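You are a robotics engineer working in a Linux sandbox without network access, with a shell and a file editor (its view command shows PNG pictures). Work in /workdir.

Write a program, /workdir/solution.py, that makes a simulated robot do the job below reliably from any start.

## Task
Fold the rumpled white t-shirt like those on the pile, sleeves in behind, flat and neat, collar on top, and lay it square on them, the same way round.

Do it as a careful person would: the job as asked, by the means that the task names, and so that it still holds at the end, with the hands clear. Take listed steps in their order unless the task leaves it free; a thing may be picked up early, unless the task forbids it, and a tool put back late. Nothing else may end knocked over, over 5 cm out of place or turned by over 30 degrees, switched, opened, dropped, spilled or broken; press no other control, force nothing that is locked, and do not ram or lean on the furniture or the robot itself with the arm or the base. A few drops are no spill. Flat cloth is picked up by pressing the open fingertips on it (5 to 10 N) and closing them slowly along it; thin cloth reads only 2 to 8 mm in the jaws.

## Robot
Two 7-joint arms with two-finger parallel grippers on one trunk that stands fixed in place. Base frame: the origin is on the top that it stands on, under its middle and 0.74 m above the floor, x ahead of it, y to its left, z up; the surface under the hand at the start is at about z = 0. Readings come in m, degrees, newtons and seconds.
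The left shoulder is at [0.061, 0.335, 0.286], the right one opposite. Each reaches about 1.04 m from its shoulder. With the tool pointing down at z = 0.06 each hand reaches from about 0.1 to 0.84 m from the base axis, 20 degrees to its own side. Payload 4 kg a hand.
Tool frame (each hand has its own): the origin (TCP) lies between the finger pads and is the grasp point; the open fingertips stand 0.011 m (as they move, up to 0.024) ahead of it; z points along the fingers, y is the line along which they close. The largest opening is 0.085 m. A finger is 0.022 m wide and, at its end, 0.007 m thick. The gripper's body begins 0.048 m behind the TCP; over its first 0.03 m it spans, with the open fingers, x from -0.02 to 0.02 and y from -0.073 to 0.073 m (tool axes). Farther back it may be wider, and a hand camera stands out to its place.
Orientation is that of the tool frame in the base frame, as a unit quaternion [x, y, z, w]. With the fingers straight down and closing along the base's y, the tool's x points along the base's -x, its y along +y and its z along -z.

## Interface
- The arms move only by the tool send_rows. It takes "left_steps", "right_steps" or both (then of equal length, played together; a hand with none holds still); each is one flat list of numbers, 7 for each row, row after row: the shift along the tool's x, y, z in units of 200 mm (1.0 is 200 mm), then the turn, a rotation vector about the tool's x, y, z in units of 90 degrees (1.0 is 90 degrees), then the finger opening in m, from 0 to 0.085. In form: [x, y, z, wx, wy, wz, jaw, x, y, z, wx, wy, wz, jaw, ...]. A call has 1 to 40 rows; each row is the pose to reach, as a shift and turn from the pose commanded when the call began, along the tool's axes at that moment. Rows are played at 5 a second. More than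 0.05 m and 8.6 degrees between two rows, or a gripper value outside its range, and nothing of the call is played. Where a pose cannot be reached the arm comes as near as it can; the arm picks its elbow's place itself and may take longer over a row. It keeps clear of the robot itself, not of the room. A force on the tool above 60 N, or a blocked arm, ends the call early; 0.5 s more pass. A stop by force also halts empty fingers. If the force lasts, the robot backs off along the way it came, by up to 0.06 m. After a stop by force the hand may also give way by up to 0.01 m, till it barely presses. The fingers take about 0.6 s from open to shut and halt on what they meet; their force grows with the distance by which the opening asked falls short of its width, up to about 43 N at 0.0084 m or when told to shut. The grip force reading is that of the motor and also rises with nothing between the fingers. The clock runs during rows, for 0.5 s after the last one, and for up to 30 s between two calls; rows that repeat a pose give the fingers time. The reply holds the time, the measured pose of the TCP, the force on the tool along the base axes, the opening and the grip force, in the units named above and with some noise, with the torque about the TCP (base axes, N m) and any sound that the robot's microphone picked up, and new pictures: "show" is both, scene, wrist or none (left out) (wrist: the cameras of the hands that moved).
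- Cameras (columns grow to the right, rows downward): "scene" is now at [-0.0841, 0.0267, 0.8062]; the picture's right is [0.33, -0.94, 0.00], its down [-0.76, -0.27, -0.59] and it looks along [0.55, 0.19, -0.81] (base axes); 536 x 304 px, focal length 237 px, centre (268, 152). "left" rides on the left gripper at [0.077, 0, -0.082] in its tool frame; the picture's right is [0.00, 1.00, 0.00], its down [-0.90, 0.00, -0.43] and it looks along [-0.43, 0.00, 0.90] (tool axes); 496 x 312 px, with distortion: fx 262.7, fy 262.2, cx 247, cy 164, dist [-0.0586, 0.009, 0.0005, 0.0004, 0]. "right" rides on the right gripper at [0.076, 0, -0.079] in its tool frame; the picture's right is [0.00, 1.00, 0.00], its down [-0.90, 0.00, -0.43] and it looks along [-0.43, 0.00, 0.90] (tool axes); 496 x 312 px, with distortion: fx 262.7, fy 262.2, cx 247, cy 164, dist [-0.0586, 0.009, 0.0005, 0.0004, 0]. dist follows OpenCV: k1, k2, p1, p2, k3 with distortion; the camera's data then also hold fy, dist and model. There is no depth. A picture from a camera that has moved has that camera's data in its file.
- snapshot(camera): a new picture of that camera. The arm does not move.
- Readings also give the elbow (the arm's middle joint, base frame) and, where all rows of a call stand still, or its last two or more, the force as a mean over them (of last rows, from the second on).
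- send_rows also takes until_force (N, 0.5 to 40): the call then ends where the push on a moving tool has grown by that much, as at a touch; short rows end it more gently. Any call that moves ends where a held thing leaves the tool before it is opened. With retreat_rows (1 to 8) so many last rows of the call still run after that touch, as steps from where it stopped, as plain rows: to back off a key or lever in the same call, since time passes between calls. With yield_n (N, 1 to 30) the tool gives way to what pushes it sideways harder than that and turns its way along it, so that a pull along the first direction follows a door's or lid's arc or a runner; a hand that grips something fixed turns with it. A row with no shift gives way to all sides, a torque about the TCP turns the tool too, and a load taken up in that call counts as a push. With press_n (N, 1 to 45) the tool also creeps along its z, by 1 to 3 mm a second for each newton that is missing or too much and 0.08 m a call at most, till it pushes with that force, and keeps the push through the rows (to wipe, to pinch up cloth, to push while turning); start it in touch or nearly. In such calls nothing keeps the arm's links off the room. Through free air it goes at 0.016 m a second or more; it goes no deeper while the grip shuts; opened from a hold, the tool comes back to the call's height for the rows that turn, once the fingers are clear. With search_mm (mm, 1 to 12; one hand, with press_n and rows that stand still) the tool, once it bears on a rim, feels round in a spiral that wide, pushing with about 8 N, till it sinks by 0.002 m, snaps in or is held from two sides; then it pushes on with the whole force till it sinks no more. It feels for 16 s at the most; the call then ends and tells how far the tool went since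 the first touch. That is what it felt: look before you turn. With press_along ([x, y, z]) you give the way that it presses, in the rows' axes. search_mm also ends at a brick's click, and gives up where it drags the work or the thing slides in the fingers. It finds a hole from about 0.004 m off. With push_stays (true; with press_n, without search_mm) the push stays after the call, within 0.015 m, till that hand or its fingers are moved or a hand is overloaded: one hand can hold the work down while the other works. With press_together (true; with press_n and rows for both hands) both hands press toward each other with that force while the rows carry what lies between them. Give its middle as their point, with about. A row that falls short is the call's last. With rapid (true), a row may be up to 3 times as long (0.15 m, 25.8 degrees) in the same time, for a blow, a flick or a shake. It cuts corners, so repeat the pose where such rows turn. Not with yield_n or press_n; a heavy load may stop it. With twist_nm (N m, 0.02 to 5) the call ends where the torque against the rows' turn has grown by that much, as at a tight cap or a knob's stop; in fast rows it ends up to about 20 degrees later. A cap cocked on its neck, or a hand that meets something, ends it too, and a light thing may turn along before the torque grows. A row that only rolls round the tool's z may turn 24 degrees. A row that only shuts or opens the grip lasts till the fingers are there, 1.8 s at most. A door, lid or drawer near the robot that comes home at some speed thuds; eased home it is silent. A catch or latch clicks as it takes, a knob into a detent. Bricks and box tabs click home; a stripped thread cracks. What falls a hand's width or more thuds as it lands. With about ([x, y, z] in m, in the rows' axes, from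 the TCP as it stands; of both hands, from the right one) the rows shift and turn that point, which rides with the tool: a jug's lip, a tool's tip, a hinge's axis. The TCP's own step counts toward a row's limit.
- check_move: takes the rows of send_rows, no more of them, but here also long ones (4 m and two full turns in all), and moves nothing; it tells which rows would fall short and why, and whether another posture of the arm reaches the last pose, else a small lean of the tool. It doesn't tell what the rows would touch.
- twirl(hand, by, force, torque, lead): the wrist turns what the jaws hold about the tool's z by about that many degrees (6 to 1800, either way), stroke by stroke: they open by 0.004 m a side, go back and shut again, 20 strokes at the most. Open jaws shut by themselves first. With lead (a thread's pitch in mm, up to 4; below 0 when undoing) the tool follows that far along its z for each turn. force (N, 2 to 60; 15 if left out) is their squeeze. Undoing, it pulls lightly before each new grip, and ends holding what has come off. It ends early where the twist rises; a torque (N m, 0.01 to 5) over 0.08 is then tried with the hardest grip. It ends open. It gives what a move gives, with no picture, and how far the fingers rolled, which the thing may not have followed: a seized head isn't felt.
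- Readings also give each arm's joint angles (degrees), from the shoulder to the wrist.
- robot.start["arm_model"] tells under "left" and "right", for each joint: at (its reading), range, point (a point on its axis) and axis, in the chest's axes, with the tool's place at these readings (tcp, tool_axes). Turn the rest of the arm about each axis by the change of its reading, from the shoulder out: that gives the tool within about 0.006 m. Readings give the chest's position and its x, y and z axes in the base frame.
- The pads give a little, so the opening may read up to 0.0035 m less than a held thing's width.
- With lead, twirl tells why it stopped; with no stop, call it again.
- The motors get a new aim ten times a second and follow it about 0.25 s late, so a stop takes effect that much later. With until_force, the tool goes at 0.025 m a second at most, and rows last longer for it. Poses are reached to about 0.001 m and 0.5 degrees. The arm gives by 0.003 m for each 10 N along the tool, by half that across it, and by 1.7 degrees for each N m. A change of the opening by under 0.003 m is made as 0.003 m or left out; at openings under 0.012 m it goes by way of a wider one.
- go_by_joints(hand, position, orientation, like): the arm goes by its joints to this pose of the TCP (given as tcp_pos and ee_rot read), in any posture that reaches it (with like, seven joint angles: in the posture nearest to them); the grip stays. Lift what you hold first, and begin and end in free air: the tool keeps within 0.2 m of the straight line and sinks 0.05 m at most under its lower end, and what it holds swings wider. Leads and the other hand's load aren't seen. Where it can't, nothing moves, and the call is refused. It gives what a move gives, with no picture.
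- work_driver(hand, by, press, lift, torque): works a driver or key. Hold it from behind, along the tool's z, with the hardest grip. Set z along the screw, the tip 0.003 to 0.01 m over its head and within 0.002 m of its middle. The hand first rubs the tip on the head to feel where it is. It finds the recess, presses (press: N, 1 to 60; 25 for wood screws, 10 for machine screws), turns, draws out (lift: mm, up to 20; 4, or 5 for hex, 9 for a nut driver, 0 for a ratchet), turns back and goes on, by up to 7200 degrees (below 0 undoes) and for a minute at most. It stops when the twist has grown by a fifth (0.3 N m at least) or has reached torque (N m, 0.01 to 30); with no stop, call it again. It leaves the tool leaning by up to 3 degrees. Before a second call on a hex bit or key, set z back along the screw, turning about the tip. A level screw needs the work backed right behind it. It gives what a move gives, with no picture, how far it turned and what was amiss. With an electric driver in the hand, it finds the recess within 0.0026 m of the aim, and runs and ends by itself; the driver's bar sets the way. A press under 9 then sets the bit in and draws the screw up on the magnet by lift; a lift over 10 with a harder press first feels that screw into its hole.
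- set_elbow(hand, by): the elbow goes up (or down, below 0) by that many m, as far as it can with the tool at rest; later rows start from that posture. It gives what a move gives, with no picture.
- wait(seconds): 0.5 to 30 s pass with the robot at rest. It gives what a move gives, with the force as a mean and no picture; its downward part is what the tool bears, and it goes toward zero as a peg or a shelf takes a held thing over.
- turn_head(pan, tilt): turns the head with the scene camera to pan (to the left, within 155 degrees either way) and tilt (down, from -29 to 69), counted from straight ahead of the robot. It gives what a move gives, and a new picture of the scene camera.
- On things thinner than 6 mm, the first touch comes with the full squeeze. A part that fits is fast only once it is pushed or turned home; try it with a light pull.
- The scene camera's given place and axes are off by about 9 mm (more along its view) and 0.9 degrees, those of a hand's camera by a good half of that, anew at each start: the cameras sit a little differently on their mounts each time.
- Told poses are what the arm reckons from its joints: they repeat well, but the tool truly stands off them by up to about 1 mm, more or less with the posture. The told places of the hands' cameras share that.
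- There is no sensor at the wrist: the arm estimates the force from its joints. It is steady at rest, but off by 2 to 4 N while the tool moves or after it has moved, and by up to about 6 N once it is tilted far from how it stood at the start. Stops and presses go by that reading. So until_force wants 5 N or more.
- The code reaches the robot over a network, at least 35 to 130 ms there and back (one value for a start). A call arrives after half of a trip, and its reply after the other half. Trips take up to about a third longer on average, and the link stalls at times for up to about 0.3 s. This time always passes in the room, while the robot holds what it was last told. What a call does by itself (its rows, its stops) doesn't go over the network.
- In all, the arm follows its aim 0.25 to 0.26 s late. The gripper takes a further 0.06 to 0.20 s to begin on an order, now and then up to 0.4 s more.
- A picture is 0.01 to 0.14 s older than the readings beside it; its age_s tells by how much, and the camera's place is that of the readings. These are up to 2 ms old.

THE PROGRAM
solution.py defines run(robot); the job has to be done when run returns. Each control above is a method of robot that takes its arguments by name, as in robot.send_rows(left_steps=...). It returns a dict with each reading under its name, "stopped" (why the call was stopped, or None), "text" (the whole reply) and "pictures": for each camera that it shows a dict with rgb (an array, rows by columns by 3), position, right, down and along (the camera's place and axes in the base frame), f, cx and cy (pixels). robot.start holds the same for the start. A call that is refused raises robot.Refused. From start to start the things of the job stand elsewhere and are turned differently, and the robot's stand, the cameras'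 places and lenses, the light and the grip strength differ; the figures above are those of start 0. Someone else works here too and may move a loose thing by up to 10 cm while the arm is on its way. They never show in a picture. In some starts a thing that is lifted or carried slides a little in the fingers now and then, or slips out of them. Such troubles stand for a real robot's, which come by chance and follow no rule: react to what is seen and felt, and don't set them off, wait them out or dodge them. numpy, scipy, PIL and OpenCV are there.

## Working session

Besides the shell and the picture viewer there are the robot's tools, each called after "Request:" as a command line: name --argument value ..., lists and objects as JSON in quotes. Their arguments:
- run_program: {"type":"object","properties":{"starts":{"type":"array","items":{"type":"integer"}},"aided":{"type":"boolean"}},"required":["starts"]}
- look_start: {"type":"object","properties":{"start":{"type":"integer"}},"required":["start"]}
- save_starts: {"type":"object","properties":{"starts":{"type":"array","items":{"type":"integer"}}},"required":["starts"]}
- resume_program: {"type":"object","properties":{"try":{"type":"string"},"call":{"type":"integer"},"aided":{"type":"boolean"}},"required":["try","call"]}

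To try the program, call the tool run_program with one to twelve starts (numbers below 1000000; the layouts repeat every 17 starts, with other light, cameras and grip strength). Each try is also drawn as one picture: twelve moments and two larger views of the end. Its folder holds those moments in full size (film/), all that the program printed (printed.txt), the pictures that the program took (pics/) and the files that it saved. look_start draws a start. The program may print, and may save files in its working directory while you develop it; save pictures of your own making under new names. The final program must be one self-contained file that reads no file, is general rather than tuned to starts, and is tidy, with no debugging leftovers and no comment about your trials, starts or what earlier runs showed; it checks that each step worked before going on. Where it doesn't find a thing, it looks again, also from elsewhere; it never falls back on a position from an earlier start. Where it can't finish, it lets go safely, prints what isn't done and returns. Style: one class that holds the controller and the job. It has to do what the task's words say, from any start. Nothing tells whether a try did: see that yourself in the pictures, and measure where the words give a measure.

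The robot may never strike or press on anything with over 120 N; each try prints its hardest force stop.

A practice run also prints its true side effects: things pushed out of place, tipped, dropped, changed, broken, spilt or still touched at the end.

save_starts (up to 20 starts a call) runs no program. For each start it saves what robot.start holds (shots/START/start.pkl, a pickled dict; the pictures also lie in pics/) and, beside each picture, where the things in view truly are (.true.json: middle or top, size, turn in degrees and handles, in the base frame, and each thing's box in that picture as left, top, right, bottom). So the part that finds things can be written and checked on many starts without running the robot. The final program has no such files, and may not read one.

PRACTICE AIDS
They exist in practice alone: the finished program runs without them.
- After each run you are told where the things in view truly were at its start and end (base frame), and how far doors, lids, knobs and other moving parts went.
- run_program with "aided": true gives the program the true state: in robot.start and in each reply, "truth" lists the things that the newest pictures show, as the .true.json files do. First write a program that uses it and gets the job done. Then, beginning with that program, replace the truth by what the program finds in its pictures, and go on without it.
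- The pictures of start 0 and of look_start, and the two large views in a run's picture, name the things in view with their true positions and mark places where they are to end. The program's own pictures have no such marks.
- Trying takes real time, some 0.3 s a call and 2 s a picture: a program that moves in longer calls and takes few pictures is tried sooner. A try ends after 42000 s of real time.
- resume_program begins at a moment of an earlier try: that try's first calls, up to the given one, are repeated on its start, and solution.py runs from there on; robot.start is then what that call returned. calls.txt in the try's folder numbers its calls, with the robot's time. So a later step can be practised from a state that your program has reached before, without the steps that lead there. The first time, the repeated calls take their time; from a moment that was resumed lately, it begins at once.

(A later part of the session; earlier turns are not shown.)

```bash
cd /workdir && wc -l job.py dev.py && sed -n 1,420p job.py
```

```text
  1679 job.py
   197 dev.py
  1876 total
"""Spreads out a rumpled t-shirt, folds it and lays it on the pile of folded ones.

Places on the table are complex numbers x + iy in the base frame, directions are
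complex numbers of length 1. A hand's pose is [x, y, z, yaw, lean x, lean y, jaw]:
the tool points down with its x at azimuth yaw, then its fingers tip along lean.
On the shirt, the real part runs from the hem to the collar, the imaginary part across.
"""
from contextlib import contextmanager
from itertools import product
from types import SimpleNamespace

import cv2
import numpy as np
from scipy import ndimage, optimize
from scipy.sparse.csgraph import dijkstra
from scipy.spatial.transform import Rotation

HANDS = ("left", "right")
OTHER = {"left": "right", "right": "left"}
BASE = {"left": 0.06 + 0.33j, "right": 0.06 - 0.33j}
SHOULDER_Z, UPPER_ARM, FOREARM, HAND = 0.286, 0.421, 0.314, 0.31
# Balls that stand for an arm: place between shoulder (0), elbow, wrist and TCP (3), shift along the tool's x, radius.
BALLS = np.array([[0.25, 0, 0.06], [0.5, 0, 0.052], [0.75, 0, 0.05], [1, 0, 0.06], [1.25, 0, 0.055], [1.5, 0, 0.048],
                  [1.75, 0, 0.045], [2, 0, 0.055], [2.25, 0, 0.045], [2.47, 0.02, 0.052], [2.68, 0.075, 0.033],
                  [2.8, 0, 0.048], [3, 0, 0.022]], "f4")
RADII = BALLS[:, 2]
STAND = np.array([[0.015, 0, 0.09, 0.045], [-0.05, 0, 0.14, 0.07], [-0.12, 0, 0.14, 0.06], [-0.1, 0, 0.8, 0.1]]
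                 + [[-0.15, 0, z, 0.05] for z in np.arange(0.24, 0.75, 0.08)]
                 + [[b.real, b.imag, z, r] for b in BASE.values()
                    for z, r in ((0.04, 0.05), (0.12, 0.05), (0.2, 0.055), (0.286, 0.075))], "f4")
EASY_RANGE = np.radians([[-150, -15, -130, 38, -150, -103, -150], [150, 100, 130, 133, 150, 103, 150]])
RANGE_SCALE = np.radians([8, 12, 12, 4.5, 8, 4.5, 8])
LOW_LEANS = np.radians([0, 10, -10, 21, -21, 32, -32])      # about the closing line, near the table
WIDE_LEANS = np.radians([0, 14, -14, 30, -30, 45, -45])
HIGH_LEANS = np.radians([0, 16, 32, 46, 60, -14, -28])      # away from the arm's base, in the air
PUSH_LEANS = np.radians([[0, 6, -6, 12, -12, 20, 28], [24, 26, 28, 30, 33, 36, 40]])    # toward the pile: bare, loaded
FINGER = 0.024          # how far the shut fingertips stand ahead of the TCP
BITE = 0.032            # how far from the cloth's edge the inner finger lands
SIDE_BITE = 0.028
SWEEP = 0.03            # how far the opened fingers brush on over an edge that they have laid down
HOVER = 0.125
PUSH = 0.2              # the longest push on the pile between two looks at it
EASY_SPOT = 0.42 + 0j   # where both hands reach well
FEASIBLE = 12.0         # highest cost of a movement that is still tried

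HALF_PATTERN = np.array([0.157j, 0.255 + 0.157j, 0.24 + 0.185j, 0.305 + 0.245j,
                         0.387 + 0.128j, 0.425 + 0.058j, 0.41 + 0.025j])
PATTERN = np.concatenate([HALF_PATTERN, HALF_PATTERN[::-1].conj()])
HALF_WIDTH, LENGTH, MIDDLE = 0.157, 0.425, 0.22
# Corners to hold the shirt by: where one lies, the way into the cloth there and how far the shirt then hangs down.
HOLDS = {"shoulders": (0.389 + 0.125j, -1, 0.389 - BITE), "hem": (0.135j, 1, LENGTH - BITE)}
NOTHING = np.zeros(0, complex)
RIM = np.array([1 + 1j, 1j, -1 + 1j, -1, -1 - 1j, -1j, 1 - 1j, 1]) / 2
CELL = 0.0025
WHITE = -0.42 - 0.07j   # the tint of white cloth against that of the table


def unit(v):
    return v / np.maximum(np.abs(v), 1e-9)


def dot(a, b):
    return (a * np.conj(b)).real


def vector(at, z):
    return np.stack(np.broadcast_arrays(np.real(at), np.imag(at), z), -1)


def place(v):
    return v[..., 0] + 1j * v[..., 1]


def pose(at, z, yaw, lean=0j, jaw=0.0):
    return np.stack(np.broadcast_arrays(np.real(at), np.imag(at), z, yaw, np.real(lean), np.imag(lean), jaw), -1)


def changed(p, shift=0j, z=None, jaw=None):
    return pose(place(p) + shift, p[2] if z is None else z, p[3], place(p[4:]), p[6] if jaw is None else jaw)


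def tool_axes(p):
    """The tool's x and z axes at a pose."""
    lean, flat = place(p[..., 4:]), np.exp(1j * p[..., 3])
    angle, way = np.abs(lean), unit(lean)
    along = dot(flat, way)
    return (vector(flat + along * way * (np.cos(angle) - 1), along * np.sin(angle)),
            vector(way * np.sin(angle), -np.cos(angle)))


def rotation(p):
    x, z = tool_axes(p)
    return Rotation.from_matrix(np.stack([x, np.cross(z, x), z], -1))


def between(keys, parts):
    """Cuts each stretch between key poses into equal parts."""
    steps = keys[..., :-1, None, :] + np.arange(parts)[:, None] / parts * np.diff(keys, axis=-2)[..., None, :]
    return np.concatenate([steps.reshape(*keys.shape[:-2], -1, keys.shape[-1]), keys[..., -1:, :]], -2)


def combinations(*choices):
    """Every combination of the choices, as one flat array for each."""
    return [part.ravel() for part in np.meshgrid(*choices)]


def over(value, limit, scale):
    """A cost that grows with the square of what goes beyond a limit."""
    return (np.maximum(value - limit, 0) / scale) ** 2


def box_distance(at, box):
    local = (at - box.centre) / box.way
    a, b = np.abs(local.real) - box.length / 2, np.abs(local.imag) - box.width / 2
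    return np.hypot(np.maximum(a, 0), np.maximum(b, 0)) + np.minimum(np.maximum(a, b), 0)


def rim_of(box):
    """Corners and middles of the sides of a box, in its own frame."""
    return RIM.real * box.length + 1j * RIM.imag * box.width


def grid(centre, half, cell=CELL):
    steps = np.arange(-half, half, cell)
    return centre + steps[:, None] + 1j * steps


def sample(image, cells, at, order=1):
    """The values of a top view at any places."""
    index = (np.asarray(at) - cells[0, 0]) / (cells[1, 0] - cells[0, 0]).real
    values = ndimage.map_coordinates(image.astype("f4", copy=False), [index.real.ravel(), index.imag.ravel()],
                                     order=order, mode="nearest")
    return values.reshape(index.shape)


def grown(mask, cells):
    disc = cv2.getStructuringElement(cv2.MORPH_ELLIPSE, (2 * abs(cells) + 1,) * 2)
    return (cv2.dilate if cells > 0 else cv2.erode)(mask.astype("u1"), disc) > 0


def border(mask):
    """Row and column of each cell round a blob, in their order."""
    contours = cv2.findContours(mask.astype("u1"), cv2.RETR_EXTERNAL, cv2.CHAIN_APPROX_NONE)[0]
    return tuple(max(contours, key=len)[:, 0, ::-1].T)


class Mishap(Exception):
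    """A step did not work; the shirt has to be looked at again."""


class Misshapen(Exception):
    """The shirt has lost its shape and has to be spread out anew."""


class Stuck(Exception):
    """The job cannot go on."""


class ShirtFolder:
    def __init__(self, robot):
        self.robot, self.now = robot, robot.start
        self.jaw, self.trail = {hand: 0.085 for hand in HANDS}, {}
        self.edges, self.pile, self.view, self.last_seen = [], None, None, None
        self.home, self.loaded, self.camera_shifts = None, False, {}
        self.load_shift, self.load_turn = 0, 1
        self.random, self.doubt = np.random.default_rng(0), 0.0
        self.refused = {hand: np.full((1, 7), 9.0) for hand in HANDS}
        self.senses = {hand: np.sign(self.chain(hand, np.zeros(7))[1].sum(-1)) for hand in HANDS}
        self.pattern_cells = grid(MIDDLE, 0.6)
        inside = np.zeros(self.pattern_cells.shape, "u1")
        corners = (PATTERN - self.pattern_cells[0, 0]) / CELL
        cv2.fillPoly(inside, [np.round(16 * np.c_[corners.imag, corners.real]).astype("i4")], 1, shift=4)
        self.pattern_field = (CELL * (ndimage.distance_transform_edt(1 - inside)
                                      - ndimage.distance_transform_edt(inside) + inside)).astype("f4")
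        self.creases = self.list_creases()
        self.folding_places = self.pushes = None

    # ---------------------------------------------------------------- the arms

    def joints(self, hand):
        return np.radians(self.now[hand + "_joint angles"])

    def pose_of(self, hand, yaw_near=0.0):
        at = np.array(self.now[hand + "_tcp_pos"])
        axes = Rotation.from_quat(self.now[hand + "_ee_rot"]).as_matrix()
        lean = unit(place(axes[:, 2])) * np.arccos(np.clip(-axes[2, 2], -1, 1))
        flat = place(Rotation.from_rotvec([-lean.imag, lean.real, 0]).apply(axes[:, 0]))
        return pose(place(at), at[2], yaw_near + np.angle(flat * np.exp(-1j * yaw_near)), lean, self.jaw[hand])

    def chain(self, hand, q):
        """Points of the joints and the TCP, axes of the joints and the tool's axes at joint angles q."""
        model = self.robot.start["arm_model"][hand]
        known = np.array(model["point"] + [model["tcp"]]) + self.robot.start["chest position"]
        turn, points, axes = np.eye(3), [np.broadcast_to(known[0], (*q.shape[:-1], 3))], []
        for axis, link, angle in zip(np.array(model["axis"]), np.diff(known, axis=0),
                                     np.moveaxis(q - np.radians(model["at"]), -1, 0)[..., None, None]):
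            cross = np.cross(np.eye(3), axis)
            turn = turn @ (np.eye(3) + np.sin(angle) * cross + (1 - np.cos(angle)) * (cross @ cross))
            axes.append(turn @ axis)
            points.append(points[-1] + turn @ link)
        return np.stack(points, -2), np.stack(axes, -2), turn @ np.transpose(model["tool_axes"])

    def posture(self, hand, p):
        """The joint angles for poses, with the elbow straight up."""
        x, z = tool_axes(p)
        wrist = p[..., :3] - HAND * z
        out, height = place(wrist) - BASE[hand], wrist[..., 2] - SHOULDER_Z
        span = np.clip(np.hypot(np.abs(out), height), 0.12, UPPER_ARM + FOREARM - 1e-4)
        shoulder = np.arctan2(np.abs(out), height) - np.arccos(
            (UPPER_ARM ** 2 + span ** 2 - FOREARM ** 2) / (2 * UPPER_ARM * span))
        elbow = np.arccos((span ** 2 - UPPER_ARM ** 2 - FOREARM ** 2) / (2 * UPPER_ARM * FOREARM))

        def on_forearm(v):
            level = place(v) / unit(out)
            upright = (v[..., 2] + 1j * level.real) * np.exp(-1j * (shoulder + elbow))
            return upright.imag + 1j * level.imag, upright.real

        (x_across, x_along), (z_across, z_along) = on_forearm(x), on_forearm(z)
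        roll = np.angle(z_across ** 2) / 2
        bend = np.arctan2(dot(z_across, np.exp(1j * roll)), z_along)
        x_across, rough = x_across * np.exp(-1j * roll), np.angle(out) - p[..., 3]
        spin = x_along * np.sin(bend) - x_across.real * np.cos(bend) - 1j * x_across.imag
        spin = rough + np.angle(spin * np.exp(-1j * rough))
        return np.stack([np.angle(out), shoulder, 0 * roll, elbow, roll, bend, spin], -1) * self.senses[hand]

    def follow(self, hand, q, poses):
        """The joint angles that an arm goes through along poses: it moves its joints as little as it can."""
        x, z = tool_axes(poses)
        goals, passed = np.stack([x, np.cross(z, x), z], -1), []
        for i in range(poses.shape[-2]):
            points, axes, tool = self.chain(hand, q)
            effect = np.concatenate([np.cross(axes, points[..., 7:, :] - points[..., :7, :]), axes], -1)
            miss = np.concatenate([poses[..., i, :3] - points[..., 7, :],
                                   np.cross(tool, goals[..., i, :, :], axis=-2).sum(-1) / 2], -1)
            step = effect @ np.linalg.solve(effect.swapaxes(-1, -2) @ effect + 1e-4 * np.eye(6), miss[..., None])
            q = q + np.clip(step[..., 0], -0.6, 0.6)
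            passed.append(q)
        return np.stack(passed, -2)

    def strain(self, hand, q, p=None):
        """The cost of postures of one arm that are to reach poses p, and the balls that stand for the arm."""
        points, _, tool = self.chain(hand, q)
        shares = np.array([np.interp(BALLS[:, 0], range(4), one) for one in np.eye(4)]).T
        body = (shares @ points[..., 1::2, :] + BALLS[:, 1:2] * tool[..., None, :, 0]).astype("f4")
        gap = (self.distances(body[..., 5:, :], STAND[:, :3]) - RADII[5:, None] - STAND[:, 3]).min((-1, -2))
        cost = over(0.03, gap, 0.012) + over(0.05, points[..., 7, 0], 0.05) + over(q, EASY_RANGE[1], RANGE_SCALE).sum(-1)
        cost += over(EASY_RANGE[0], q, RANGE_SCALE * [1, 1, 1, 2.2, 1, 1, 1]).sum(-1) + over(0.4, q[..., 3], 0.07)
        camera, floor = body[..., -3, :], 0.0
        if self.pile:
            floor = np.maximum(self.pile.top - np.maximum(box_distance(place(camera), self.pile) - 0.02, 0), 0)
        from_trunk = np.hypot(np.abs(place(points[..., 7, :])), np.maximum(points[..., 7, 2] - 0.12, 0))
        cost += over(floor + 0.036, camera[..., 2], 0.007) + over(0.1, from_trunk, 0.015)
        if p is not None:
            cost += over(np.linalg.norm(points[..., 7, :] - p[..., :3], axis=-1), 0.025, 0.005)
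        return cost + over(0.065, self.wall_gap(body), 0.0115), body

    def wall_gap(self, body):
        """How far the balls of an arm are from the walls, and from shelves that may hang there above the head."""
        gaps = [np.ones(body.shape[:-1])]
        for normal, distance, is_wall in self.edges:
            if is_wall:
                away = distance - dot(place(body), normal)
                gaps += [away, np.hypot(np.maximum(away - 0.2, 0), np.maximum(0.77 - body[..., 2], 0)) + 0.025]
        return (np.min(gaps, axis=0) - RADII).min(-1)

    @staticmethod
    def distances(a, b):
        squares = (a * a).sum(-1)[..., None] + (b * b).sum(-1)[..., None, :] - 2 * a @ b.swapaxes(-1, -2)
        return np.sqrt(np.maximum(squares, 0))

    def clash(self, one, other):
        """The cost of each posture of one arm together with each posture of the other."""
        flat = [body.reshape(*body.shape[:-3], -1, 3) for body in (one, other)]
        gaps = self.distances(*flat) - np.tile(RADII, other.shape[-3])
        gaps = gaps.reshape(*gaps.shape[:-2], one.shape[-3], len(RADII), -1) - RADII[:, None]
        gaps = gaps.min(-2)
        return over(0.04, gaps.reshape(*gaps.shape[:-1], -1, len(RADII)).min(-1), 0.013)

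    # ------------------------------------------------------------------ moving

    def rows_through(self, ways, step, turn=7.5):
        """Cuts the ways through key poses into rows, as many for each hand."""
        keys = np.array([[self.pose_of(hand, way[0][3]), *way] for hand, way in ways.items()])
        rows = []
        for a, b in zip(keys.swapaxes(0, 1)[:-1], keys.swapaxes(0, 1)[1:]):
            change = b - a
            angle = np.degrees(np.linalg.norm(change[:, 3:6], axis=1) + 0.3 * np.abs(change[:, 3]) * np.minimum(
                np.linalg.norm(change[:, 4:6], axis=1), 0.5))
            count = int(np.ceil(max(1, np.linalg.norm(change[:, :3], axis=1).max() / step, angle.max() / turn)))
            rows += [a + change * (i + 1) / count for i in range(count)]
        return dict(zip(ways, np.array(rows).swapaxes(0, 1)))

    def steps_for(self, rows):
        steps = {}
        for hand, poses in rows.items():
            start = self.pose_of(hand)
            back = rotation(start).inv()
            turns = np.r_[[np.zeros(3)], (back * rotation(poses)).as_rotvec()]
            for before, turn in zip(turns, turns[1:]):
                if np.linalg.norm(turn - before) > np.pi:
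                    turn *= 1 - 2 * np.pi / np.linalg.norm(turn)
            steps[hand + "_steps"] = np.c_[back.apply(poses[:, :3] - start[:3]) / 0.2, turns[1:] / (np.pi / 2),
                                           poses[:, 6]].round(5).ravel().tolist()
        return steps

    def in_reach(self, ways):
        """Asks the robot whether the hands can go through their key poses."""
        steps = self.steps_for(self.rows_through(ways, 0.08, 20))
        try:
            return "fall short" not in self.robot.check_move(**steps)["text"]
        except self.robot.Refused:
            return True

    def rows_at_once(self, hand, poses):
        """How many rows an arm may play in one call: few near a wall, where the drift of its elbow has to be watched."""
        q = self.joints(hand)
        body = self.strain(hand, np.r_[[q], self.follow(hand, q, poses)])[1]
        gaps, moved = self.wall_gap(body), np.cumsum(np.linalg.norm(np.diff(body, axis=0), axis=-1).max(1))
        near = gaps[1:] - np.clip(0.08 * (moved - 0.1), 0, 0.04) < min(0.02, gaps[0] - 0.002)
        turned = (rotation(self.pose_of(hand)).inv() * rotation(poses)).magnitude() > 2.9
        return min(40, int(np.argmax(np.append(near | turned, True))))

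    def move(self, ways, show=None, step=0.044):
        """Takes the hands through their key poses together."""
        rows = self.rows_through(ways, step)
        while True:
            count = min(self.rows_at_once(hand, poses) for hand, poses in rows.items())
            if not count:
                raise Mishap("an arm would come too near a wall")
            last = all(count == len(poses) for poses in rows.values())
            part = {hand: poses[:count] for hand, poses in rows.items()}
            try:
                self.now = self.robot.send_rows(**self.steps_for(part), **({"show": show} if show and last else {}))
            except self.robot.Refused as refusal:
                raise Mishap(f"a move was refused: {refusal}")
            astray = max(np.linalg.norm(self.pose_of(hand)[:3] - poses[-1, :3]) for hand, poses in part.items())
            if self.now["stopped"] or astray > 0.012:
                for hand in part:
                    width = self.now[hand + "_grip_width"]
                    self.jaw[hand] = width if width > 0.02 else 0.0
                raise Mishap(f"a move ended early: {self.now['stopped'] or 'out of reach'}")
            self.jaw.update({hand: poses[-1, 6] for hand, poses in part.items()})
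            if last:
                return
            rows = {hand: poses[count:] for hand, poses in rows.items()}

    def rests(self, hand, step):
        """Postures with the hand up in the air, all round an arm's base."""
        out = np.exp(1j * np.radians(np.arange(-105, 106, step)))[:, None]
        poses = pose(BASE[hand] + out * np.array([0.29, 0.36, 0.5]), np.array([0.18, 0.3, 0.3]), np.angle(out))
        return self.posture(hand, poses[np.abs(place(poses)) > 0.085])

    def was_refused(self, hand, q):
        return np.abs(q[..., None, :] - self.refused[hand]).max(-1).min(-1) < 0.05

    def route(self, goals):
        """The moves, of one arm at a time and straight in its joints, that lead clear to the goal postures."""
        stops, costs, bodies, share = {}, {}, {}, np.linspace(0, 1, 11)[:, None]
        for hand in HANDS:
            q = stops[hand] = np.array([self.joints(hand), goals.get(hand, self.joints(hand)), *self.rests(hand, 30)])
            change = q[None, :, None] - q[:, None, None]
            cost, bodies[hand] = self.strain(hand, q[:, None, None] + share * change)
            tcp = bodies[hand][..., -1, :]
            ends = tcp[:, :, [0, -1]]
            cost += over(np.linalg.norm(tcp - np.c_[1 - share, share] @ ends, axis=-1), 0.15, 0.02)
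            cost += over(np.maximum(ends[..., 2].min(-1, keepdims=True) - 0.035, HOVER - 0.02), tcp[..., 2], 0.006)
            if self.loaded:
                cost += over(self.pile.top + 0.11, tcp[..., 2], 0.01) * (box_distance(place(tcp), self.pile) < 0.08)
            cost += 0.05 + np.abs(change).max(-1) / 8 + self.doubt * self.random.random(cost.shape) ** 4
            gaps = self.wall_gap(bodies[hand])
            cost[gaps.min(-1) < np.minimum(0.025, gaps[..., 0] - 0.002)] = np.inf
            costs[hand] = cost + 5 * self.was_refused(hand, q)[:, None]
        n = len(q)
        graph, each = np.zeros((n, n, n, n)), np.arange(n)
        for hand, edges in zip(HANDS, (graph, graph.transpose(1, 0, 3, 2))):
            clash = self.clash(bodies[hand], bodies[OTHER[hand]][each, each, 0])
            weights = (costs[hand][..., None] + clash).sum(2)
            weights[clash.max(2) > np.maximum(clash[:, :, [0, -1]].max(2) + 1, 7)] = 0
            weights[np.abs(stops[hand] - stops[hand][:, None]).max(-1) < 0.03] = 1e-3
            edges[:, each, :, each] = weights.transpose(2, 0, 1)
        after = dijkstra(graph.reshape(n * n, -1).T, indices=n + 1, return_predecessors=True)[1]
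        node, moves = 0, []
        while node != n + 1:
            if after[node] < 0:
                raise Mishap("the arms have no clear way there")
            moves += [(hand, stops[hand][b]) for hand, a, b in zip(HANDS, divmod(node, n), divmod(after[node], n))
                      if np.abs(stops[hand][b] - stops[hand][a]).max() >= 0.03]
            node = after[node]
        return moves

    def travel(self, goals):
        """Takes empty hands through the air to postures."""
        low = {hand: [changed(self.pose_of(hand), z=HOVER)] for hand in HANDS if self.pose_of(hand)[2] < HOVER - 0.02}
        if low:
            self.move(low)
        for hand, q in self.route(goals):
            points, _, tool = self.chain(hand, q)
            try:
                self.now = self.robot.go_by_joints(hand=hand, position=points[7].tolist(), like=np.degrees(q).tolist(),
                                                   orientation=Rotation.from_matrix(tool).as_quat().tolist())
            except self.robot.Refused as refusal:
                self.refused[hand] = np.r_[self.refused[hand], [q]]
                raise Mishap(f"the {hand} hand cannot get there: {refusal}")
            if self.now["stopped"]:
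                raise Mishap(f"the {hand} hand was held up: {self.now['stopped']}")

    def parking(self, hand, other_postures, target):
        """A posture that keeps an arm out of the other's way and off a place, and its cost."""
        q = np.array([self.joints(hand), *self.rests(hand, 10)])
        cost, body = self.strain(hand, q)
        cost += self.clash(body, self.strain(OTHER[hand], other_postures)[1]).max(1) * 3
        cost += over(0.34, np.abs(place(body[:, 7:]) - target).min(1), 0.1) + over(0.2, body[:, -1, 2], 0.05)
        cost += np.abs(q - q[0])[:, :4].max(1) + over(0, body[:, -1, 0], 0.1)
        cost += 50 * (self.wall_gap(self.strain(hand, np.linspace(q[0], q, 7))[1]).min(0) < -0.03)
        cost += 20 * self.was_refused(hand, q) + self.doubt * self.random.random(len(cost))
        return q[cost.argmin()], cost.min()

    # ---------------------------------------------------------------- planning

    def room(self, at, with_pile=True):
```

```bash
cd /workdir && sed -n 420,860p job.py
```

```text
    def room(self, at, with_pile=True):
        """How far a place on the table is from its edges and from what stands on it."""
        gaps = [distance - dot(at, normal) for normal, distance, _ in self.edges]
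        gaps += [np.abs(at - base) - 0.05 for base in BASE.values()]
        gaps += [np.abs(at) - 0.045, np.abs(at - np.clip(np.real(at), -0.16, 0)) - 0.03]
        if self.pile and with_pile:
            gaps.append(box_distance(at, self.pile))
        return np.min(gaps, axis=0)

    def easiest_poses(self, at, z, across, hands, leans, tip=0.0):
        """Which way round and how leaning the tools stand best at the key poses; also the cost of that."""
        costs, bodies, poses, n = [], [], [], leans.shape[-1]
        for i, hand in enumerate(hands):
            here, height = at[:, i, :, None, None], z[:, i, :, None, None]
            out = unit(here - BASE[hand])
            yaw = np.unwrap(np.angle(across[:, i]))[..., None, None] + np.array([[np.pi / 2], [-np.pi / 2]])
            twist = yaw - np.angle(out)
            yaw = yaw - 2 * np.pi * np.round((twist.max(1) + twist.min(1))[:, None] / (4 * np.pi))
            lean = np.where(height < 0.19, 1j * across[:, i, :, None, None] * leans, out * HIGH_LEANS)
            options = pose(here - tip * unit(lean) * np.sin(np.abs(lean)), height, yaw, lean).reshape(*at.shape[::2], 2 * n, 7)
            cost, body = self.strain(hand, self.posture(hand, options), options)
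            costs.append(cost + self.awkwardness(options) + 0.02 * np.repeat(yaw - np.angle(out), n, 2)[..., 0] ** 2)
            bodies.append(body)
            poses.append(options.reshape(*at.shape[::2], 2, n, 7))
        count, keys = costs[0].shape[:2]
        if len(hands) == 1:
            total = costs[0].reshape(count, keys, 2, n)
        else:
            total = costs[0][..., None] + costs[1][..., None, :] + self.clash(*bodies)
            total = total.reshape(count, keys, 2, n, 2, n).swapaxes(3, 4).reshape(count, keys, 4, n * n)
        least = total.min(-1)
        summed = 0.7 * least.max(1) + 0.3 * least.mean(1)
        each, key, flips = np.arange(count)[:, None], np.arange(keys), summed.argmin(1)[:, None]
        leans = total[each, key, flips].argmin(-1)
        choices = [(flips, leans)] if len(hands) == 1 else [(flips // 2, leans // n), (flips % 2, leans % n)]
        return summed.min(1), np.stack([p[each, key, flip, lean] for p, (flip, lean) in zip(poses, choices)], 1)

    @staticmethod
    def awkwardness(p):
        """The cost of a lean, which matters most close to the table."""
        return (np.abs(place(p[..., 4:])) / np.interp(p[..., 2], [0.05, 0.06, 0.1, 0.12], [0.33, 0.55, 0.55, 1.2])) ** 2

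    def rehearse(self, poses, hands, parts):
        """The cost of going through key poses from the best of three elbow places, and the postures to start from."""
        costs, bodies, starts = [], [], []
        for hand, keys in zip(hands, poses.swapaxes(0, 1)):
            way = np.concatenate([keys[:, [0, 0]], between(keys, parts)], 1)[:, None]
            swivels = np.array([[0], [0.6], [-0.6]]) * [-0.6, 0, 1, 0, -0.3, 0, 0] * self.senses[hand]
            q = self.follow(hand, self.posture(hand, keys[:, :1]) + swivels, way)[:, :, 2:]
            cost, body = self.strain(hand, q, way[:, :, 2:])
            cost += over(0.0, q[..., 1] * self.senses[hand][1], 0.25)
            if len(hands) == 1:
                cost += over(0.28, np.abs(place(way[:, :, 2:]) - BASE[OTHER[hand]]), 0.07)
            costs.append((cost + self.awkwardness(keys).max(1)[:, None, None] + [[0], [0.2], [0.2]]).swapaxes(1, 2))
            bodies.append(body.swapaxes(1, 2))
            starts.append(q[:, :, 0])
        total = costs[0]
        if len(hands) == 2:
            total = (costs[0][..., None] + costs[1][..., None, :] + self.clash(*bodies)).reshape(*total.shape[:2], 9)
        summed = 0.7 * total.max(1) + 0.3 * total.mean(1)
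        choices = np.unravel_index(summed.argmin(1), (3,) * len(hands))
        return summed.min(1), np.stack([q[np.arange(len(q)), i] for q, i in zip(starts, choices)], 1)

    def plan(self, at, z, across, sweep=SWEEP, leans=LOW_LEANS, hover=HOVER, tip=FINGER):
        """Cost, hands, tool poses and first postures for ways of one or two pinches.

        at, z and across (the line along which the fingers close) are indexed by candidate, pinch and key pose.
        The poses begin with one above the way's beginning; they end with the sweep and one above that.
        """
        at, z, across = (np.pad(part, ((0, 0), (0, 0), (1, 2)), "edge") for part in np.broadcast_arrays(at, z, across))
        at[..., -2:] += (sweep * unit(at[..., -3] - at[..., -4]))[..., None]
        z[..., [0, -2, -1]] = np.maximum(z[..., [0, -2, -1]] + [0, 0.01, 0], [hover, 0, hover])
        count, pinches = at.shape[:2]
        plan = SimpleNamespace(cost=np.full(count, 1e3), hands=np.zeros((count, pinches), object), inward=across[..., 0],
                               poses=np.zeros((*at.shape, 7)), postures=np.zeros((count, pinches, 7)))
        for hands, first in product((HANDS[:pinches], HANDS[::-1][:pinches]), range(0, count, 64)):
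            reach = np.abs(at[first:first + 64] - np.array([[BASE[hand]] for hand in hands])).max((1, 2))
            some = first + np.flatnonzero(reach < 0.95)
            if len(some):
                cost, poses = self.easiest_poses(at[some], z[some], across[some], hands, leans, tip)
                hopeful = cost < np.minimum(plan.cost[some], 3 * FEASIBLE)
                some, poses = some[hopeful], poses[hopeful]
            if len(some):
                cost, postures = self.rehearse(poses, hands, 4)
                better = cost < plan.cost[some]
                for name, found in (("cost", cost), ("poses", poses), ("postures", postures)):
                    vars(plan)[name][some[better]] = found[better]
                plan.hands[some[better]] = hands
        return plan

    def choose(self, plan, extra=0.0):
        """The best of a plan's candidates, after a finer rehearsal of the likeliest; after mishaps the choice varies."""
        extra = extra + self.random.normal(0, self.doubt, len(plan.cost))
        likely = np.argsort(plan.cost + extra + 1e2 * (plan.cost > FEASIBLE))[:8]
        for i in likely[plan.cost[likely] < 1e3]:
            (plan.cost[i],), (plan.postures[i],) = self.rehearse(plan.poses[[i]], plan.hands[i], 12)
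        total = plan.cost + extra + 1e2 * (plan.cost > FEASIBLE)
        best = likely[total[likely].argmin()]
        return SimpleNamespace(index=best, total=total[best], **{name: part[best] for name, part in vars(plan).items()})

    def crowding(self, origin, way, points, margin=0.03):
        """The cost of cloth with these points lying at each of the given places."""
        room = self.room(origin[:, None] + way[:, None] * points)
        return over(margin, room, 0.02).max(1) + 0.1 * over(margin, room, 0.02).sum(1)

    def placements(self, points, handled, count, margin=0.03):
        """Roomy places and turns for cloth whose handled points are to be in reach."""
        spots = grid(0.3, 0.6, 0.015).ravel()
        spots = spots[(self.room(spots) > 0.06) & (spots.real > 0)]
        found = []
        for way in np.exp(1j * np.radians(np.arange(0, 360, 7.5))):
            origin = spots - way * points.mean()
            reach = np.abs((origin[:, None] + way * handled)[..., None] - np.array(list(BASE.values())))
            awkward = over(reach, 0.58, 0.06) + over(0.3, reach, 0.07)
            found.append((origin, np.full(len(origin), way), awkward.min(-1).max(-1) + 0.3 * awkward.mean((-1, -2))))
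        origin, way, awkward = (np.array(part) for part in zip(*found))
        crowding = np.array([self.crowding(*row, points, margin) for row in zip(origin, way)])
        picks = []
        for turn, cost in enumerate(crowding + awkward):
            for _ in range(count):
                best = cost.argmin()
                if cost[best] < (crowding + awkward).min() + 20:
                    picks.append((turn, best))
                cost = cost + 2.0 * np.exp(-(np.abs(origin[turn] - origin[turn, best]) / 0.04) ** 2)
                cost[best] = np.inf
        picks = tuple(np.array(picks).T)
        return origin[picks], way[picks], crowding[picks]

    # ------------------------------------------------------------------ seeing

    def hiders(self, camera):
        """Balls that stand for the parts of the robot that a camera may see."""
        balls = [STAND[STAND[:, 2] < 0.6] + [0, 0, 0, 0.008]]
        for hand in HANDS:
            p = self.pose_of(hand)
            x, z = tool_axes(p)
            joints = [vector(BASE[hand], SHOULDER_Z), np.array(self.now[hand + "_elbow"]), p[:3] - HAND * z]
            links = [np.linspace(a, b, 10) for a, b in zip(joints, joints[1:])]
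            if hand == camera:
                y, width = np.cross(z, x), self.now[hand + "_grip_width"]
                balls += [[[*(p[:3] + side * y * (width / 2 + out) + ahead * z), radius]] for side in (1, -1)
                          for ahead, out, radius in ((0.012, 0.004, 0.017), (-0.005, 0.007, 0.019),
                                                     (-0.022, 0.012, 0.022), (-0.04, 0.018, 0.026))]
            else:
                links += [np.linspace(joints[2], p[:3] - 0.03 * z, 8), [p[:3] + 0.06 * x - 0.1 * z]]
            balls += [np.c_[link, np.full(len(link), 0.068)] for link in links]
        return np.concatenate(balls)

    def picture(self, camera):
        """The newest picture of a camera, with the camera's place corrected."""
        picture, (right, down) = self.now["pictures"][camera], self.camera_shifts.get(camera, (0, 0))
        return {**picture, "position": np.dot([1, right, down], [picture[name] for name in ("position", "right", "down")])}

    @staticmethod
    def flattened(picture, cells, z):
        """A picture as it maps onto a level plane, and where it reaches."""
        rays = vector(cells, z) - picture["position"]
        depth = np.maximum(rays @ picture["along"], 1e-3)
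        x, y = rays @ picture["right"] / depth, rays @ picture["down"] / depth
        k1, k2, p1, p2, k3 = picture.get("dist", np.zeros(5))
        r2 = np.minimum(x * x + y * y, 2.5)
        gain = 1 + r2 * (k1 + r2 * (k2 + r2 * k3))
        u = picture["cx"] + picture["f"] * (x * gain + 2 * p1 * x * y + p2 * (r2 + 2 * x * x))
        v = picture["cy"] + picture.get("fy", picture["f"]) * (y * gain + p1 * (r2 + 2 * y * y) + 2 * p2 * x * y)
        rows, columns = picture["rgb"].shape[:2]
        inside = (u > 1) & (u < columns - 2) & (v > 1) & (v < rows - 2)
        rgb = cv2.remap(np.asarray(picture["rgb"]), u.astype("f4"), v.astype("f4"), cv2.INTER_LINEAR)
        return rgb.astype("f4"), inside

    def top_view(self, camera, cells, z=0.004, with_pile=True, bare=True):
        """The newest picture of a camera as seen from above, sorted into table (sampled where bare), cloth and print."""
        picture = self.picture(camera)
        rgb, seen = self.flattened(picture, cells, z)
        eye, balls = np.asarray(picture["position"]), self.hiders(camera)
        rays = vector(cells[1::3, 1::3], z) - eye
        along = (rays / np.linalg.norm(rays, axis=-1, keepdims=True)) @ (balls[:, :3] - eye).T
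        hidden = ((along > 0) & (((balls[:, :3] - eye) ** 2).sum(1) - along ** 2 < balls[:, 3] ** 2)).any(-1)
        seen &= cv2.resize(hidden.astype("f4"), cells.shape) < 0.3
        if camera != "scene" and eye[2] > 0.35:
            self.refine_edges(picture, cells, seen)
        free = self.room(cells, with_pile) > 0.01 if self.edges else np.abs(cells) < 0.35
        off_pile = np.ones(cells.shape)
        if self.pile and with_pile:
            off_pile = box_distance(cells + (place(eye) - cells) * self.pile.top / eye[2], self.pile)
        on_pile, seen = seen & (off_pile < -0.012), seen & (off_pile > 0.008)
        logs = np.log(cv2.GaussianBlur(rgb, (0, 0), 0.7) + 4)
        tint = logs[..., 0] - logs[..., 2] + 1.5j * (logs[..., 1] - (logs[..., 0] + logs[..., 2]) / 2)
        table = seen & free & bare if (seen & free & bare).any() else np.ones_like(seen)
        table = table & (np.abs(tint.real - np.percentile(tint.real[table], 80)) < 0.1)
        tint = tint - np.median(tint.real[table]) - 1j * np.median(tint.imag[table])
        tint[(rgb[..., 0] > 250) & (rgb[..., 2] < 242) & (np.abs(tint.real + 0.175) < 0.175) & (tint.imag > -0.05)] = 0
        tint[rgb.min(-1) > 245] = WHITE
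        seen &= (logs.max(-1) > np.median(logs.max(-1)[table]) - 1.3) | ~free
        off_line = np.abs(tint - np.clip(tint.real / WHITE.real, -0.2, 1.25) * WHITE)
        return SimpleNamespace(cells=cells, rgb=rgb, tint=tint, free=free, visible=seen, seen=seen & free,
                               cloth=np.abs(tint) > 0.21, ink=off_line > 0.17, vacated=on_pile & (np.abs(tint) < 0.12),
                               slant=np.where(seen, np.abs(cells - place(eye)) / eye[2], 9))

    @staticmethod
    def merged(views):
        """One top view that has each cell from the picture that sees it best."""
        best = np.argmin([view.slant for view in views], axis=0)
        rows, columns = np.indices(best.shape)
        return SimpleNamespace(**{name: np.array([vars(view)[name] for view in views])[best, rows, columns]
                                  for name in vars(views[0])})

    @staticmethod
    def blobs(view, least=0.004):
        """The masks of the pieces of cloth in a top view, largest first."""
        cell = abs(view.cells[1, 0] - view.cells[0, 0])
        mask = grown(grown(grown(view.cloth & view.seen, -1), 3), -2)
        labels, count = ndimage.label(ndimage.binary_fill_holes(mask))
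        masks = [labels == i + 1 for i in range(count)]
        masks = [m for m in masks if m.sum() * cell ** 2 > least and grown(m, -round(0.022 / cell)).any()]
        return sorted(masks, key=lambda m: -m.sum())

    def pan_round(self, pans):
        views = []
        for pan in pans:
            self.now = self.robot.turn_head(pan=pan, tilt=58)
            views.append(self.top_view("scene", grid(0.2, 1.15, 0.005), 0.0))
        return views

    @staticmethod
    def warmth(rgb, bare):
        """About 1 on the table, less on the floor and near 0 on walls and cloth, whatever the light's colour."""
        colours = rgb[bare]
        red, _, blue = np.median(colours[colours[:, 0] >= np.median(colours[:, 0])], axis=0)
        return cv2.GaussianBlur(np.maximum(2.7 * rgb[..., 0] / red - 1.7 * rgb[..., 2] / blue, 0), (0, 0), 1)

    def find_table(self):
        """Finds the four edges of the table, and which of them run along a wall."""
        view = self.merged(self.pan_round((-120, -60, 120, 60, 0)))
        warmth = np.where(grown(view.visible, -2), self.warmth(view.rgb, view.seen & ~view.cloth), np.nan)
        outward, sideways = np.arange(0.03, 1.3, 0.005), np.arange(-1, 1, 0.02)

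        def steps(way):
            profile = sample(warmth, view.cells, way * (outward[:, None] + 1j * sideways))
            inner, outer = profile[:-6], profile[6:]
            step = np.clip(np.log((inner + 0.2) / (outer + 0.2)), -0.1, 0.35) - 0.08
            return ndimage.gaussian_filter1d(np.nan_to_num(step * np.clip(4 * inner - 1.8, 0, 1)), 2, axis=0)

        ways = max((np.exp(1j * np.radians(angle + np.arange(0, 360, 90))) for angle in range(90)),
                   key=lambda four: sum(steps(way).sum(1).max() for way in four))
        maps, distances = [steps(way) for way in ways], np.ones(4)
        for i in np.tile(np.argsort([-one.sum(1).max() for one in maps]), 2):
            score = maps[i][:, (sideways > -distances[i - 1]) & (sideways < distances[(i + 1) % 4])].sum(1)
            distances[i] = outward[3 + np.argmax(score / (1 + outward[3:-3]))] if score.max() > 1.2 else 1.2
        gaps = distances[:, None, None] - dot(view.cells, ways[:, None, None])
        for i in range(4):
            beyond = view.visible & (gaps[i] < -0.02) & (gaps[i] > -0.15) & (np.delete(gaps, i, 0).min(0) > 0)
            self.edges.append((ways[i], distances[i], not beyond.any() or (view.tint.real[beyond] < -0.15).mean() > 0.45))

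    def check_walls(self):
        """Looks with a hand camera at the foot of each wall that the arms will work near."""
        for normal, distance, is_wall in list(self.edges):
            spots = normal * (distance - 0.17 + 1j * np.arange(-1, 1, 0.05))
            reach = np.abs(spots[:, None] - list(BASE.values())).min(1)
            spots = spots[(spots.real > 0.25) & (np.abs(reach - 0.52) < 0.1) & (self.room(spots) > 0.1)]
            if is_wall and len(spots):
                spot = spots[np.abs(spots).argmin()]
                self.top_view(self.watch(spot, 0.5), grid(spot, 0.5))

    def refine_edges(self, picture, cells, seen):
        """Moves the table's edges to where a hand camera, which is the more exact, shows them."""
        rgb, bare = self.flattened(picture, cells, 0.0)[0], seen & (self.room(cells) > 0.03)
        if bare.sum() < 2000:
            return
        tint = rgb[..., 0] / (rgb[..., 2] + 1)
        warmth = self.warmth(rgb, bare & (tint >= np.median(tint[bare])))
        seen = np.pad(seen[1:-1, 1:-1], 1)
        offsets, below = np.arange(-0.05, 0.05, 0.002), place(np.asarray(picture["position"]))
        for i, (normal, distance, is_wall) in enumerate(self.edges):
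            lines = normal * (distance + offsets + 1j * (dot(below, 1j * normal) + np.arange(-0.4, 0.4, 0.01))[:, None])
            usable = ((sample(seen, cells, lines, 0) > 0).all(1) & (self.room(lines[:, 0]) > 0.03)
                      & (np.abs(lines[:, 0] - below) < 0.4))
            profile = sample(warmth, cells, lines[usable])
            drop = profile[:, :-6] - profile[:, 6:]
            found = offsets[3 + drop.argmax(1)][drop.max(1) > 0.22 * profile.max(1)]
            if len(found) >= max(20, usable.sum() / 2) and np.ptp(np.percentile(found, [25, 75])) < 0.01:
                self.edges[i] = normal, distance + np.median(found), is_wall

    def likely_places(self):
        """Where cloth may lie: what the head camera shows, then all over the table."""
        view = self.merged(self.pan_round((-45, 45, 0)))
        yield from (view.cells[mask].mean() for mask in self.blobs(view, 0.006))
        spots = grid(0.25, 0.9, 0.3).ravel()
        yield from (spot for spot in sorted(spots, key=lambda s: abs(s - 0.35))
                    if self.room(spot, False) > 0 and min(abs(spot - base) for base in BASE.values()) < 0.8)

    @staticmethod
    def eye_pose(camera, height, heading, tilt=0.0):
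        """The pose that puts a hand's camera over a place, looking down or tilted along the heading."""
        lean = tilt + np.radians(19)
        return pose(camera + heading * (0.082 * np.sin(lean) - 0.077 * np.cos(lean)),
                    height - 0.082 * np.cos(lean) - 0.077 * np.sin(lean), np.angle(heading), heading * lean, 0.085)

    def viewpoint(self, hand, eye, target):
        """The cost of taking a hand to a pose with the other one out of sight, and the postures for it."""
        q = self.follow(hand, self.posture(hand, eye), np.array([eye, eye]))[-1]
        park, cost = self.parking(OTHER[hand], q[None], target)
        return cost + self.strain(hand, q, eye)[0], {hand: q, OTHER[hand]: park}

    def shoot_from(self, hand, goals):
        self.travel(goals)
        self.move({hand: [changed(self.pose_of(hand), jaw=0.085)]}, "wrist")

    def watch(self, target, height, hands=HANDS):
        """Brings a hand's camera over a place and takes a picture; returns that hand."""
        options = []
        for hand, farther in product(hands, (0, 0.06, 0.12)):
            out, distance = unit(target - BASE[hand]), abs(target - BASE[hand])
            reach = np.clip(distance, 0.39, 0.66) + farther
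            eye = self.eye_pose(BASE[hand] + out * reach, height, out, np.arctan2(distance - reach, height))
            cost, goals = self.viewpoint(hand, eye, target)
            cost += 8 * farther + abs(place(eye) - place(self.pose_of(hand))) + over(abs(distance - 0.48), 0.18, 0.1)
            options.append((cost + self.random.normal(0, self.doubt), hand, goals))
        _, hand, goals = min(options, key=lambda option: option[0])
        self.shoot_from(hand, goals)
        return hand

    def calibrate(self, hand, target):
        """Finds how far a hand's camera is off, from two pictures taken at one spot near a target, half a turn apart."""
        spots = target + grid(0, 0.36, 0.09).ravel()
        out = unit(spots - BASE[hand])
        off = (target - spots) / out
        eyes = self.eye_pose(spots[:, None], 0.46, out[:, None] * np.array([1j, -1j]))
        cost = self.strain(hand, self.posture(hand, eyes), eyes)[0].sum(1) + (off.real / 0.2) ** 2 + (off.imag / 0.1) ** 2
        best = np.argmin(cost + over(0.38, np.abs(spots - BASE[hand]), 0.05))
        cells, details = grid(spots[best], 0.4), []
        for eye in eyes[best]:
            self.shoot_from(hand, self.viewpoint(hand, eye, spots[best])[1])
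            view = self.top_view(hand, cells, with_pile=False)
            shade = np.log(view.rgb[..., 2] + 4)
            detail = np.clip(cv2.GaussianBlur(shade, (0, 0), 1) - cv2.GaussianBlur(shade, (0, 0), 4), -0.1, 0.1)
            details.append((detail, grown(view.visible, -8) & (self.room(cells, False) > -0.02)))
        (first, seen), (last, also_seen) = details
        shared = (grown(seen, -14) & also_seen)[14:-14, 14:-14].astype("f4")
        scores = cv2.matchTemplate(first, last[14:-14, 14:-14], cv2.TM_CCORR_NORMED, mask=shared)
        shift = complex(*np.subtract(np.unravel_index(scores.argmax(), scores.shape), 14)) * CELL / 2
        if scores.max() > 0.5 and abs(shift) < 0.017:
            self.camera_shifts[hand] = [dot(shift, place(np.asarray(self.picture(hand)[axis]))) for axis in ("right", "down")]

    def calibrate_cameras(self):
        for hand in HANDS:
            if hand not in self.camera_shifts:
                with self.recovering():
                    self.calibrate(hand, self.last_seen)

    @staticmethod
    def box_round(view, mask, way=None):
        """The rectangle round a blob; its length runs the nearest to a given way."""
        points = view.cells[border(mask)]
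        _, size, angle = cv2.minAreaRect(np.c_[points.real, points.imag].astype("f4"))
        along = np.exp(1j * np.radians(angle + (90 if size[1] > size[0] else 0)))
        along *= 1j ** np.round(np.angle((way or along) / along) / (np.pi / 2))
        slants = np.angle(((np.roll(points, 24) - points) / along) ** 4) / 4
        along *= np.exp(1j * np.append(slants[np.abs(slants) < 0.17], 0).mean())
        local = view.cells[mask] / along
        ends = [np.percentile(part, [0.5, 99.5]) for part in (local.real, local.imag)]
        length, width = (np.ptp(end) + 2 * CELL for end in ends)
        return SimpleNamespace(centre=along * complex(ends[0].mean(), ends[1].mean()), way=along,
                               length=length, width=width, fill=mask.sum() * CELL ** 2 / (size[0] * size[1]))

    def find_pile(self):
        """Finds the pile's outline, height and collar side; its way points to the collar."""
        for spot in self.likely_places():
            with self.recovering():
                hand = self.watch(spot, 0.5)
                view = self.top_view(hand, grid(spot, 0.5), 0.03)
                boxes = [self.box_round(view, mask) for mask in self.blobs(view, 0.012)]
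                for box in sorted(boxes, key=lambda b: -b.fill):
                    if box.fill > 0.8 and self.measure_pile(box.centre):
                        return
        raise Stuck("the pile of folded shirts was not found")

    def measure_pile(self, centre):
        """Measures what may be the pile, from above and from aside; returns whether it is."""
        hand = self.watch(centre, 0.42)
        box, above = self.pile_in_view(hand, centre, 0.04), self.picture(hand)
        if box:
            aside = centre + 1j * unit(centre - BASE[hand]) * np.array([0.13, -0.13])
            self.watch(aside[np.abs(aside - 0.4).argmin()], 0.42, [hand])
            cells = grid(box.centre, 0.15)
            top = self.height_from(above, self.picture(hand), cells, box_distance(cells, box) < -0.025)
            box = top and self.pile_in_view(self.watch(box.centre, 0.42, [hand]), box.centre, top)
            self.pile = box or self.pile
        return bool(box)

    def feel_pile(self):
        """Touches the top of the pile to make sure of its height."""
        heights = self.pile.top + FINGER + np.array([0.025, -0.025])
        across = np.exp(1j * np.radians([0, 45, 90, 135]))[:, None, None]
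        choice = self.choose(self.plan(self.pile.centre, heights, across, 0.0, hover=0.17))
        self.approach(choice, 0.0)
        hand, (hover, above, below) = choice.hands[0], choice.poses[0, :3]
        self.move({hand: [above]})
        self.now = self.robot.send_rows(until_force=6, **self.steps_for(self.rows_through({hand: [below]}, 0.002)))
        touched, felt = self.now["stopped"], self.pose_of(hand)
        self.move({hand: [above, hover]})
        if touched and felt[2] < above[2] - 0.005:
            self.pile.top = felt[2] - self.pinching(felt, 0, 0, 0)[2]

    def box_in_view(self, hand, centre, z, way=None):
        """The rectangle round the cloth near a place, pile and all; None if there is none."""
        view = self.top_view(hand, grid(centre, 0.35), z, with_pile=False)
        mask = min(self.blobs(view, 0.012), key=lambda m: abs(view.cells[m].mean() - centre), default=None)
        if mask is None or abs(view.cells[mask].mean() - centre) > 0.15:
            return None
        self.view, view.z, view.with_pile = self.outlined(view, mask), z, False
        return self.box_round(view, mask, way)

    def pile_in_view(self, hand, centre, top):
        box = self.box_in_view(hand, centre, top - 0.005)
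        if not box or box.fill < 0.88 or not 0.14 < box.width < box.length < 0.35:
            return None
        ink = self.view.ink & grown(self.view.mask, -4)
        if ink.any() and dot(self.view.cells[ink].mean() - box.centre, box.way) > 0:
            box.way = -box.way
        box.top = top
        return box

    def pile_has_moved(self):
        """Measures the pile's place again."""
        pile = self.pile
        centre, way = pile.centre, pile.way
        for _ in range(2):
            last = pile.centre
            box = self.box_in_view(self.watch(last, 0.42), last, pile.top + (0.01 if self.loaded else -0.005), pile.way)
            if box and max(abs(box.length - pile.length), abs(box.width - pile.width)) < 0.02 + 0.04 * self.loaded:
                pile.way = box.way / self.load_turn
                pile.centre = box.centre - pile.way * self.load_shift
            if abs(pile.centre - last) < 0.03:
                break
        moved = abs(pile.centre - centre) + 0.15 * abs(pile.way - way) > 0.015
        if moved:
            self.folding_places, self.pushes = None, self.pushes if self.home else None
        return moved

    def height_from(self, one, other, cells, mask):
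        """The height at which two pictures of a level surface agree best; None if they agree at none."""
```

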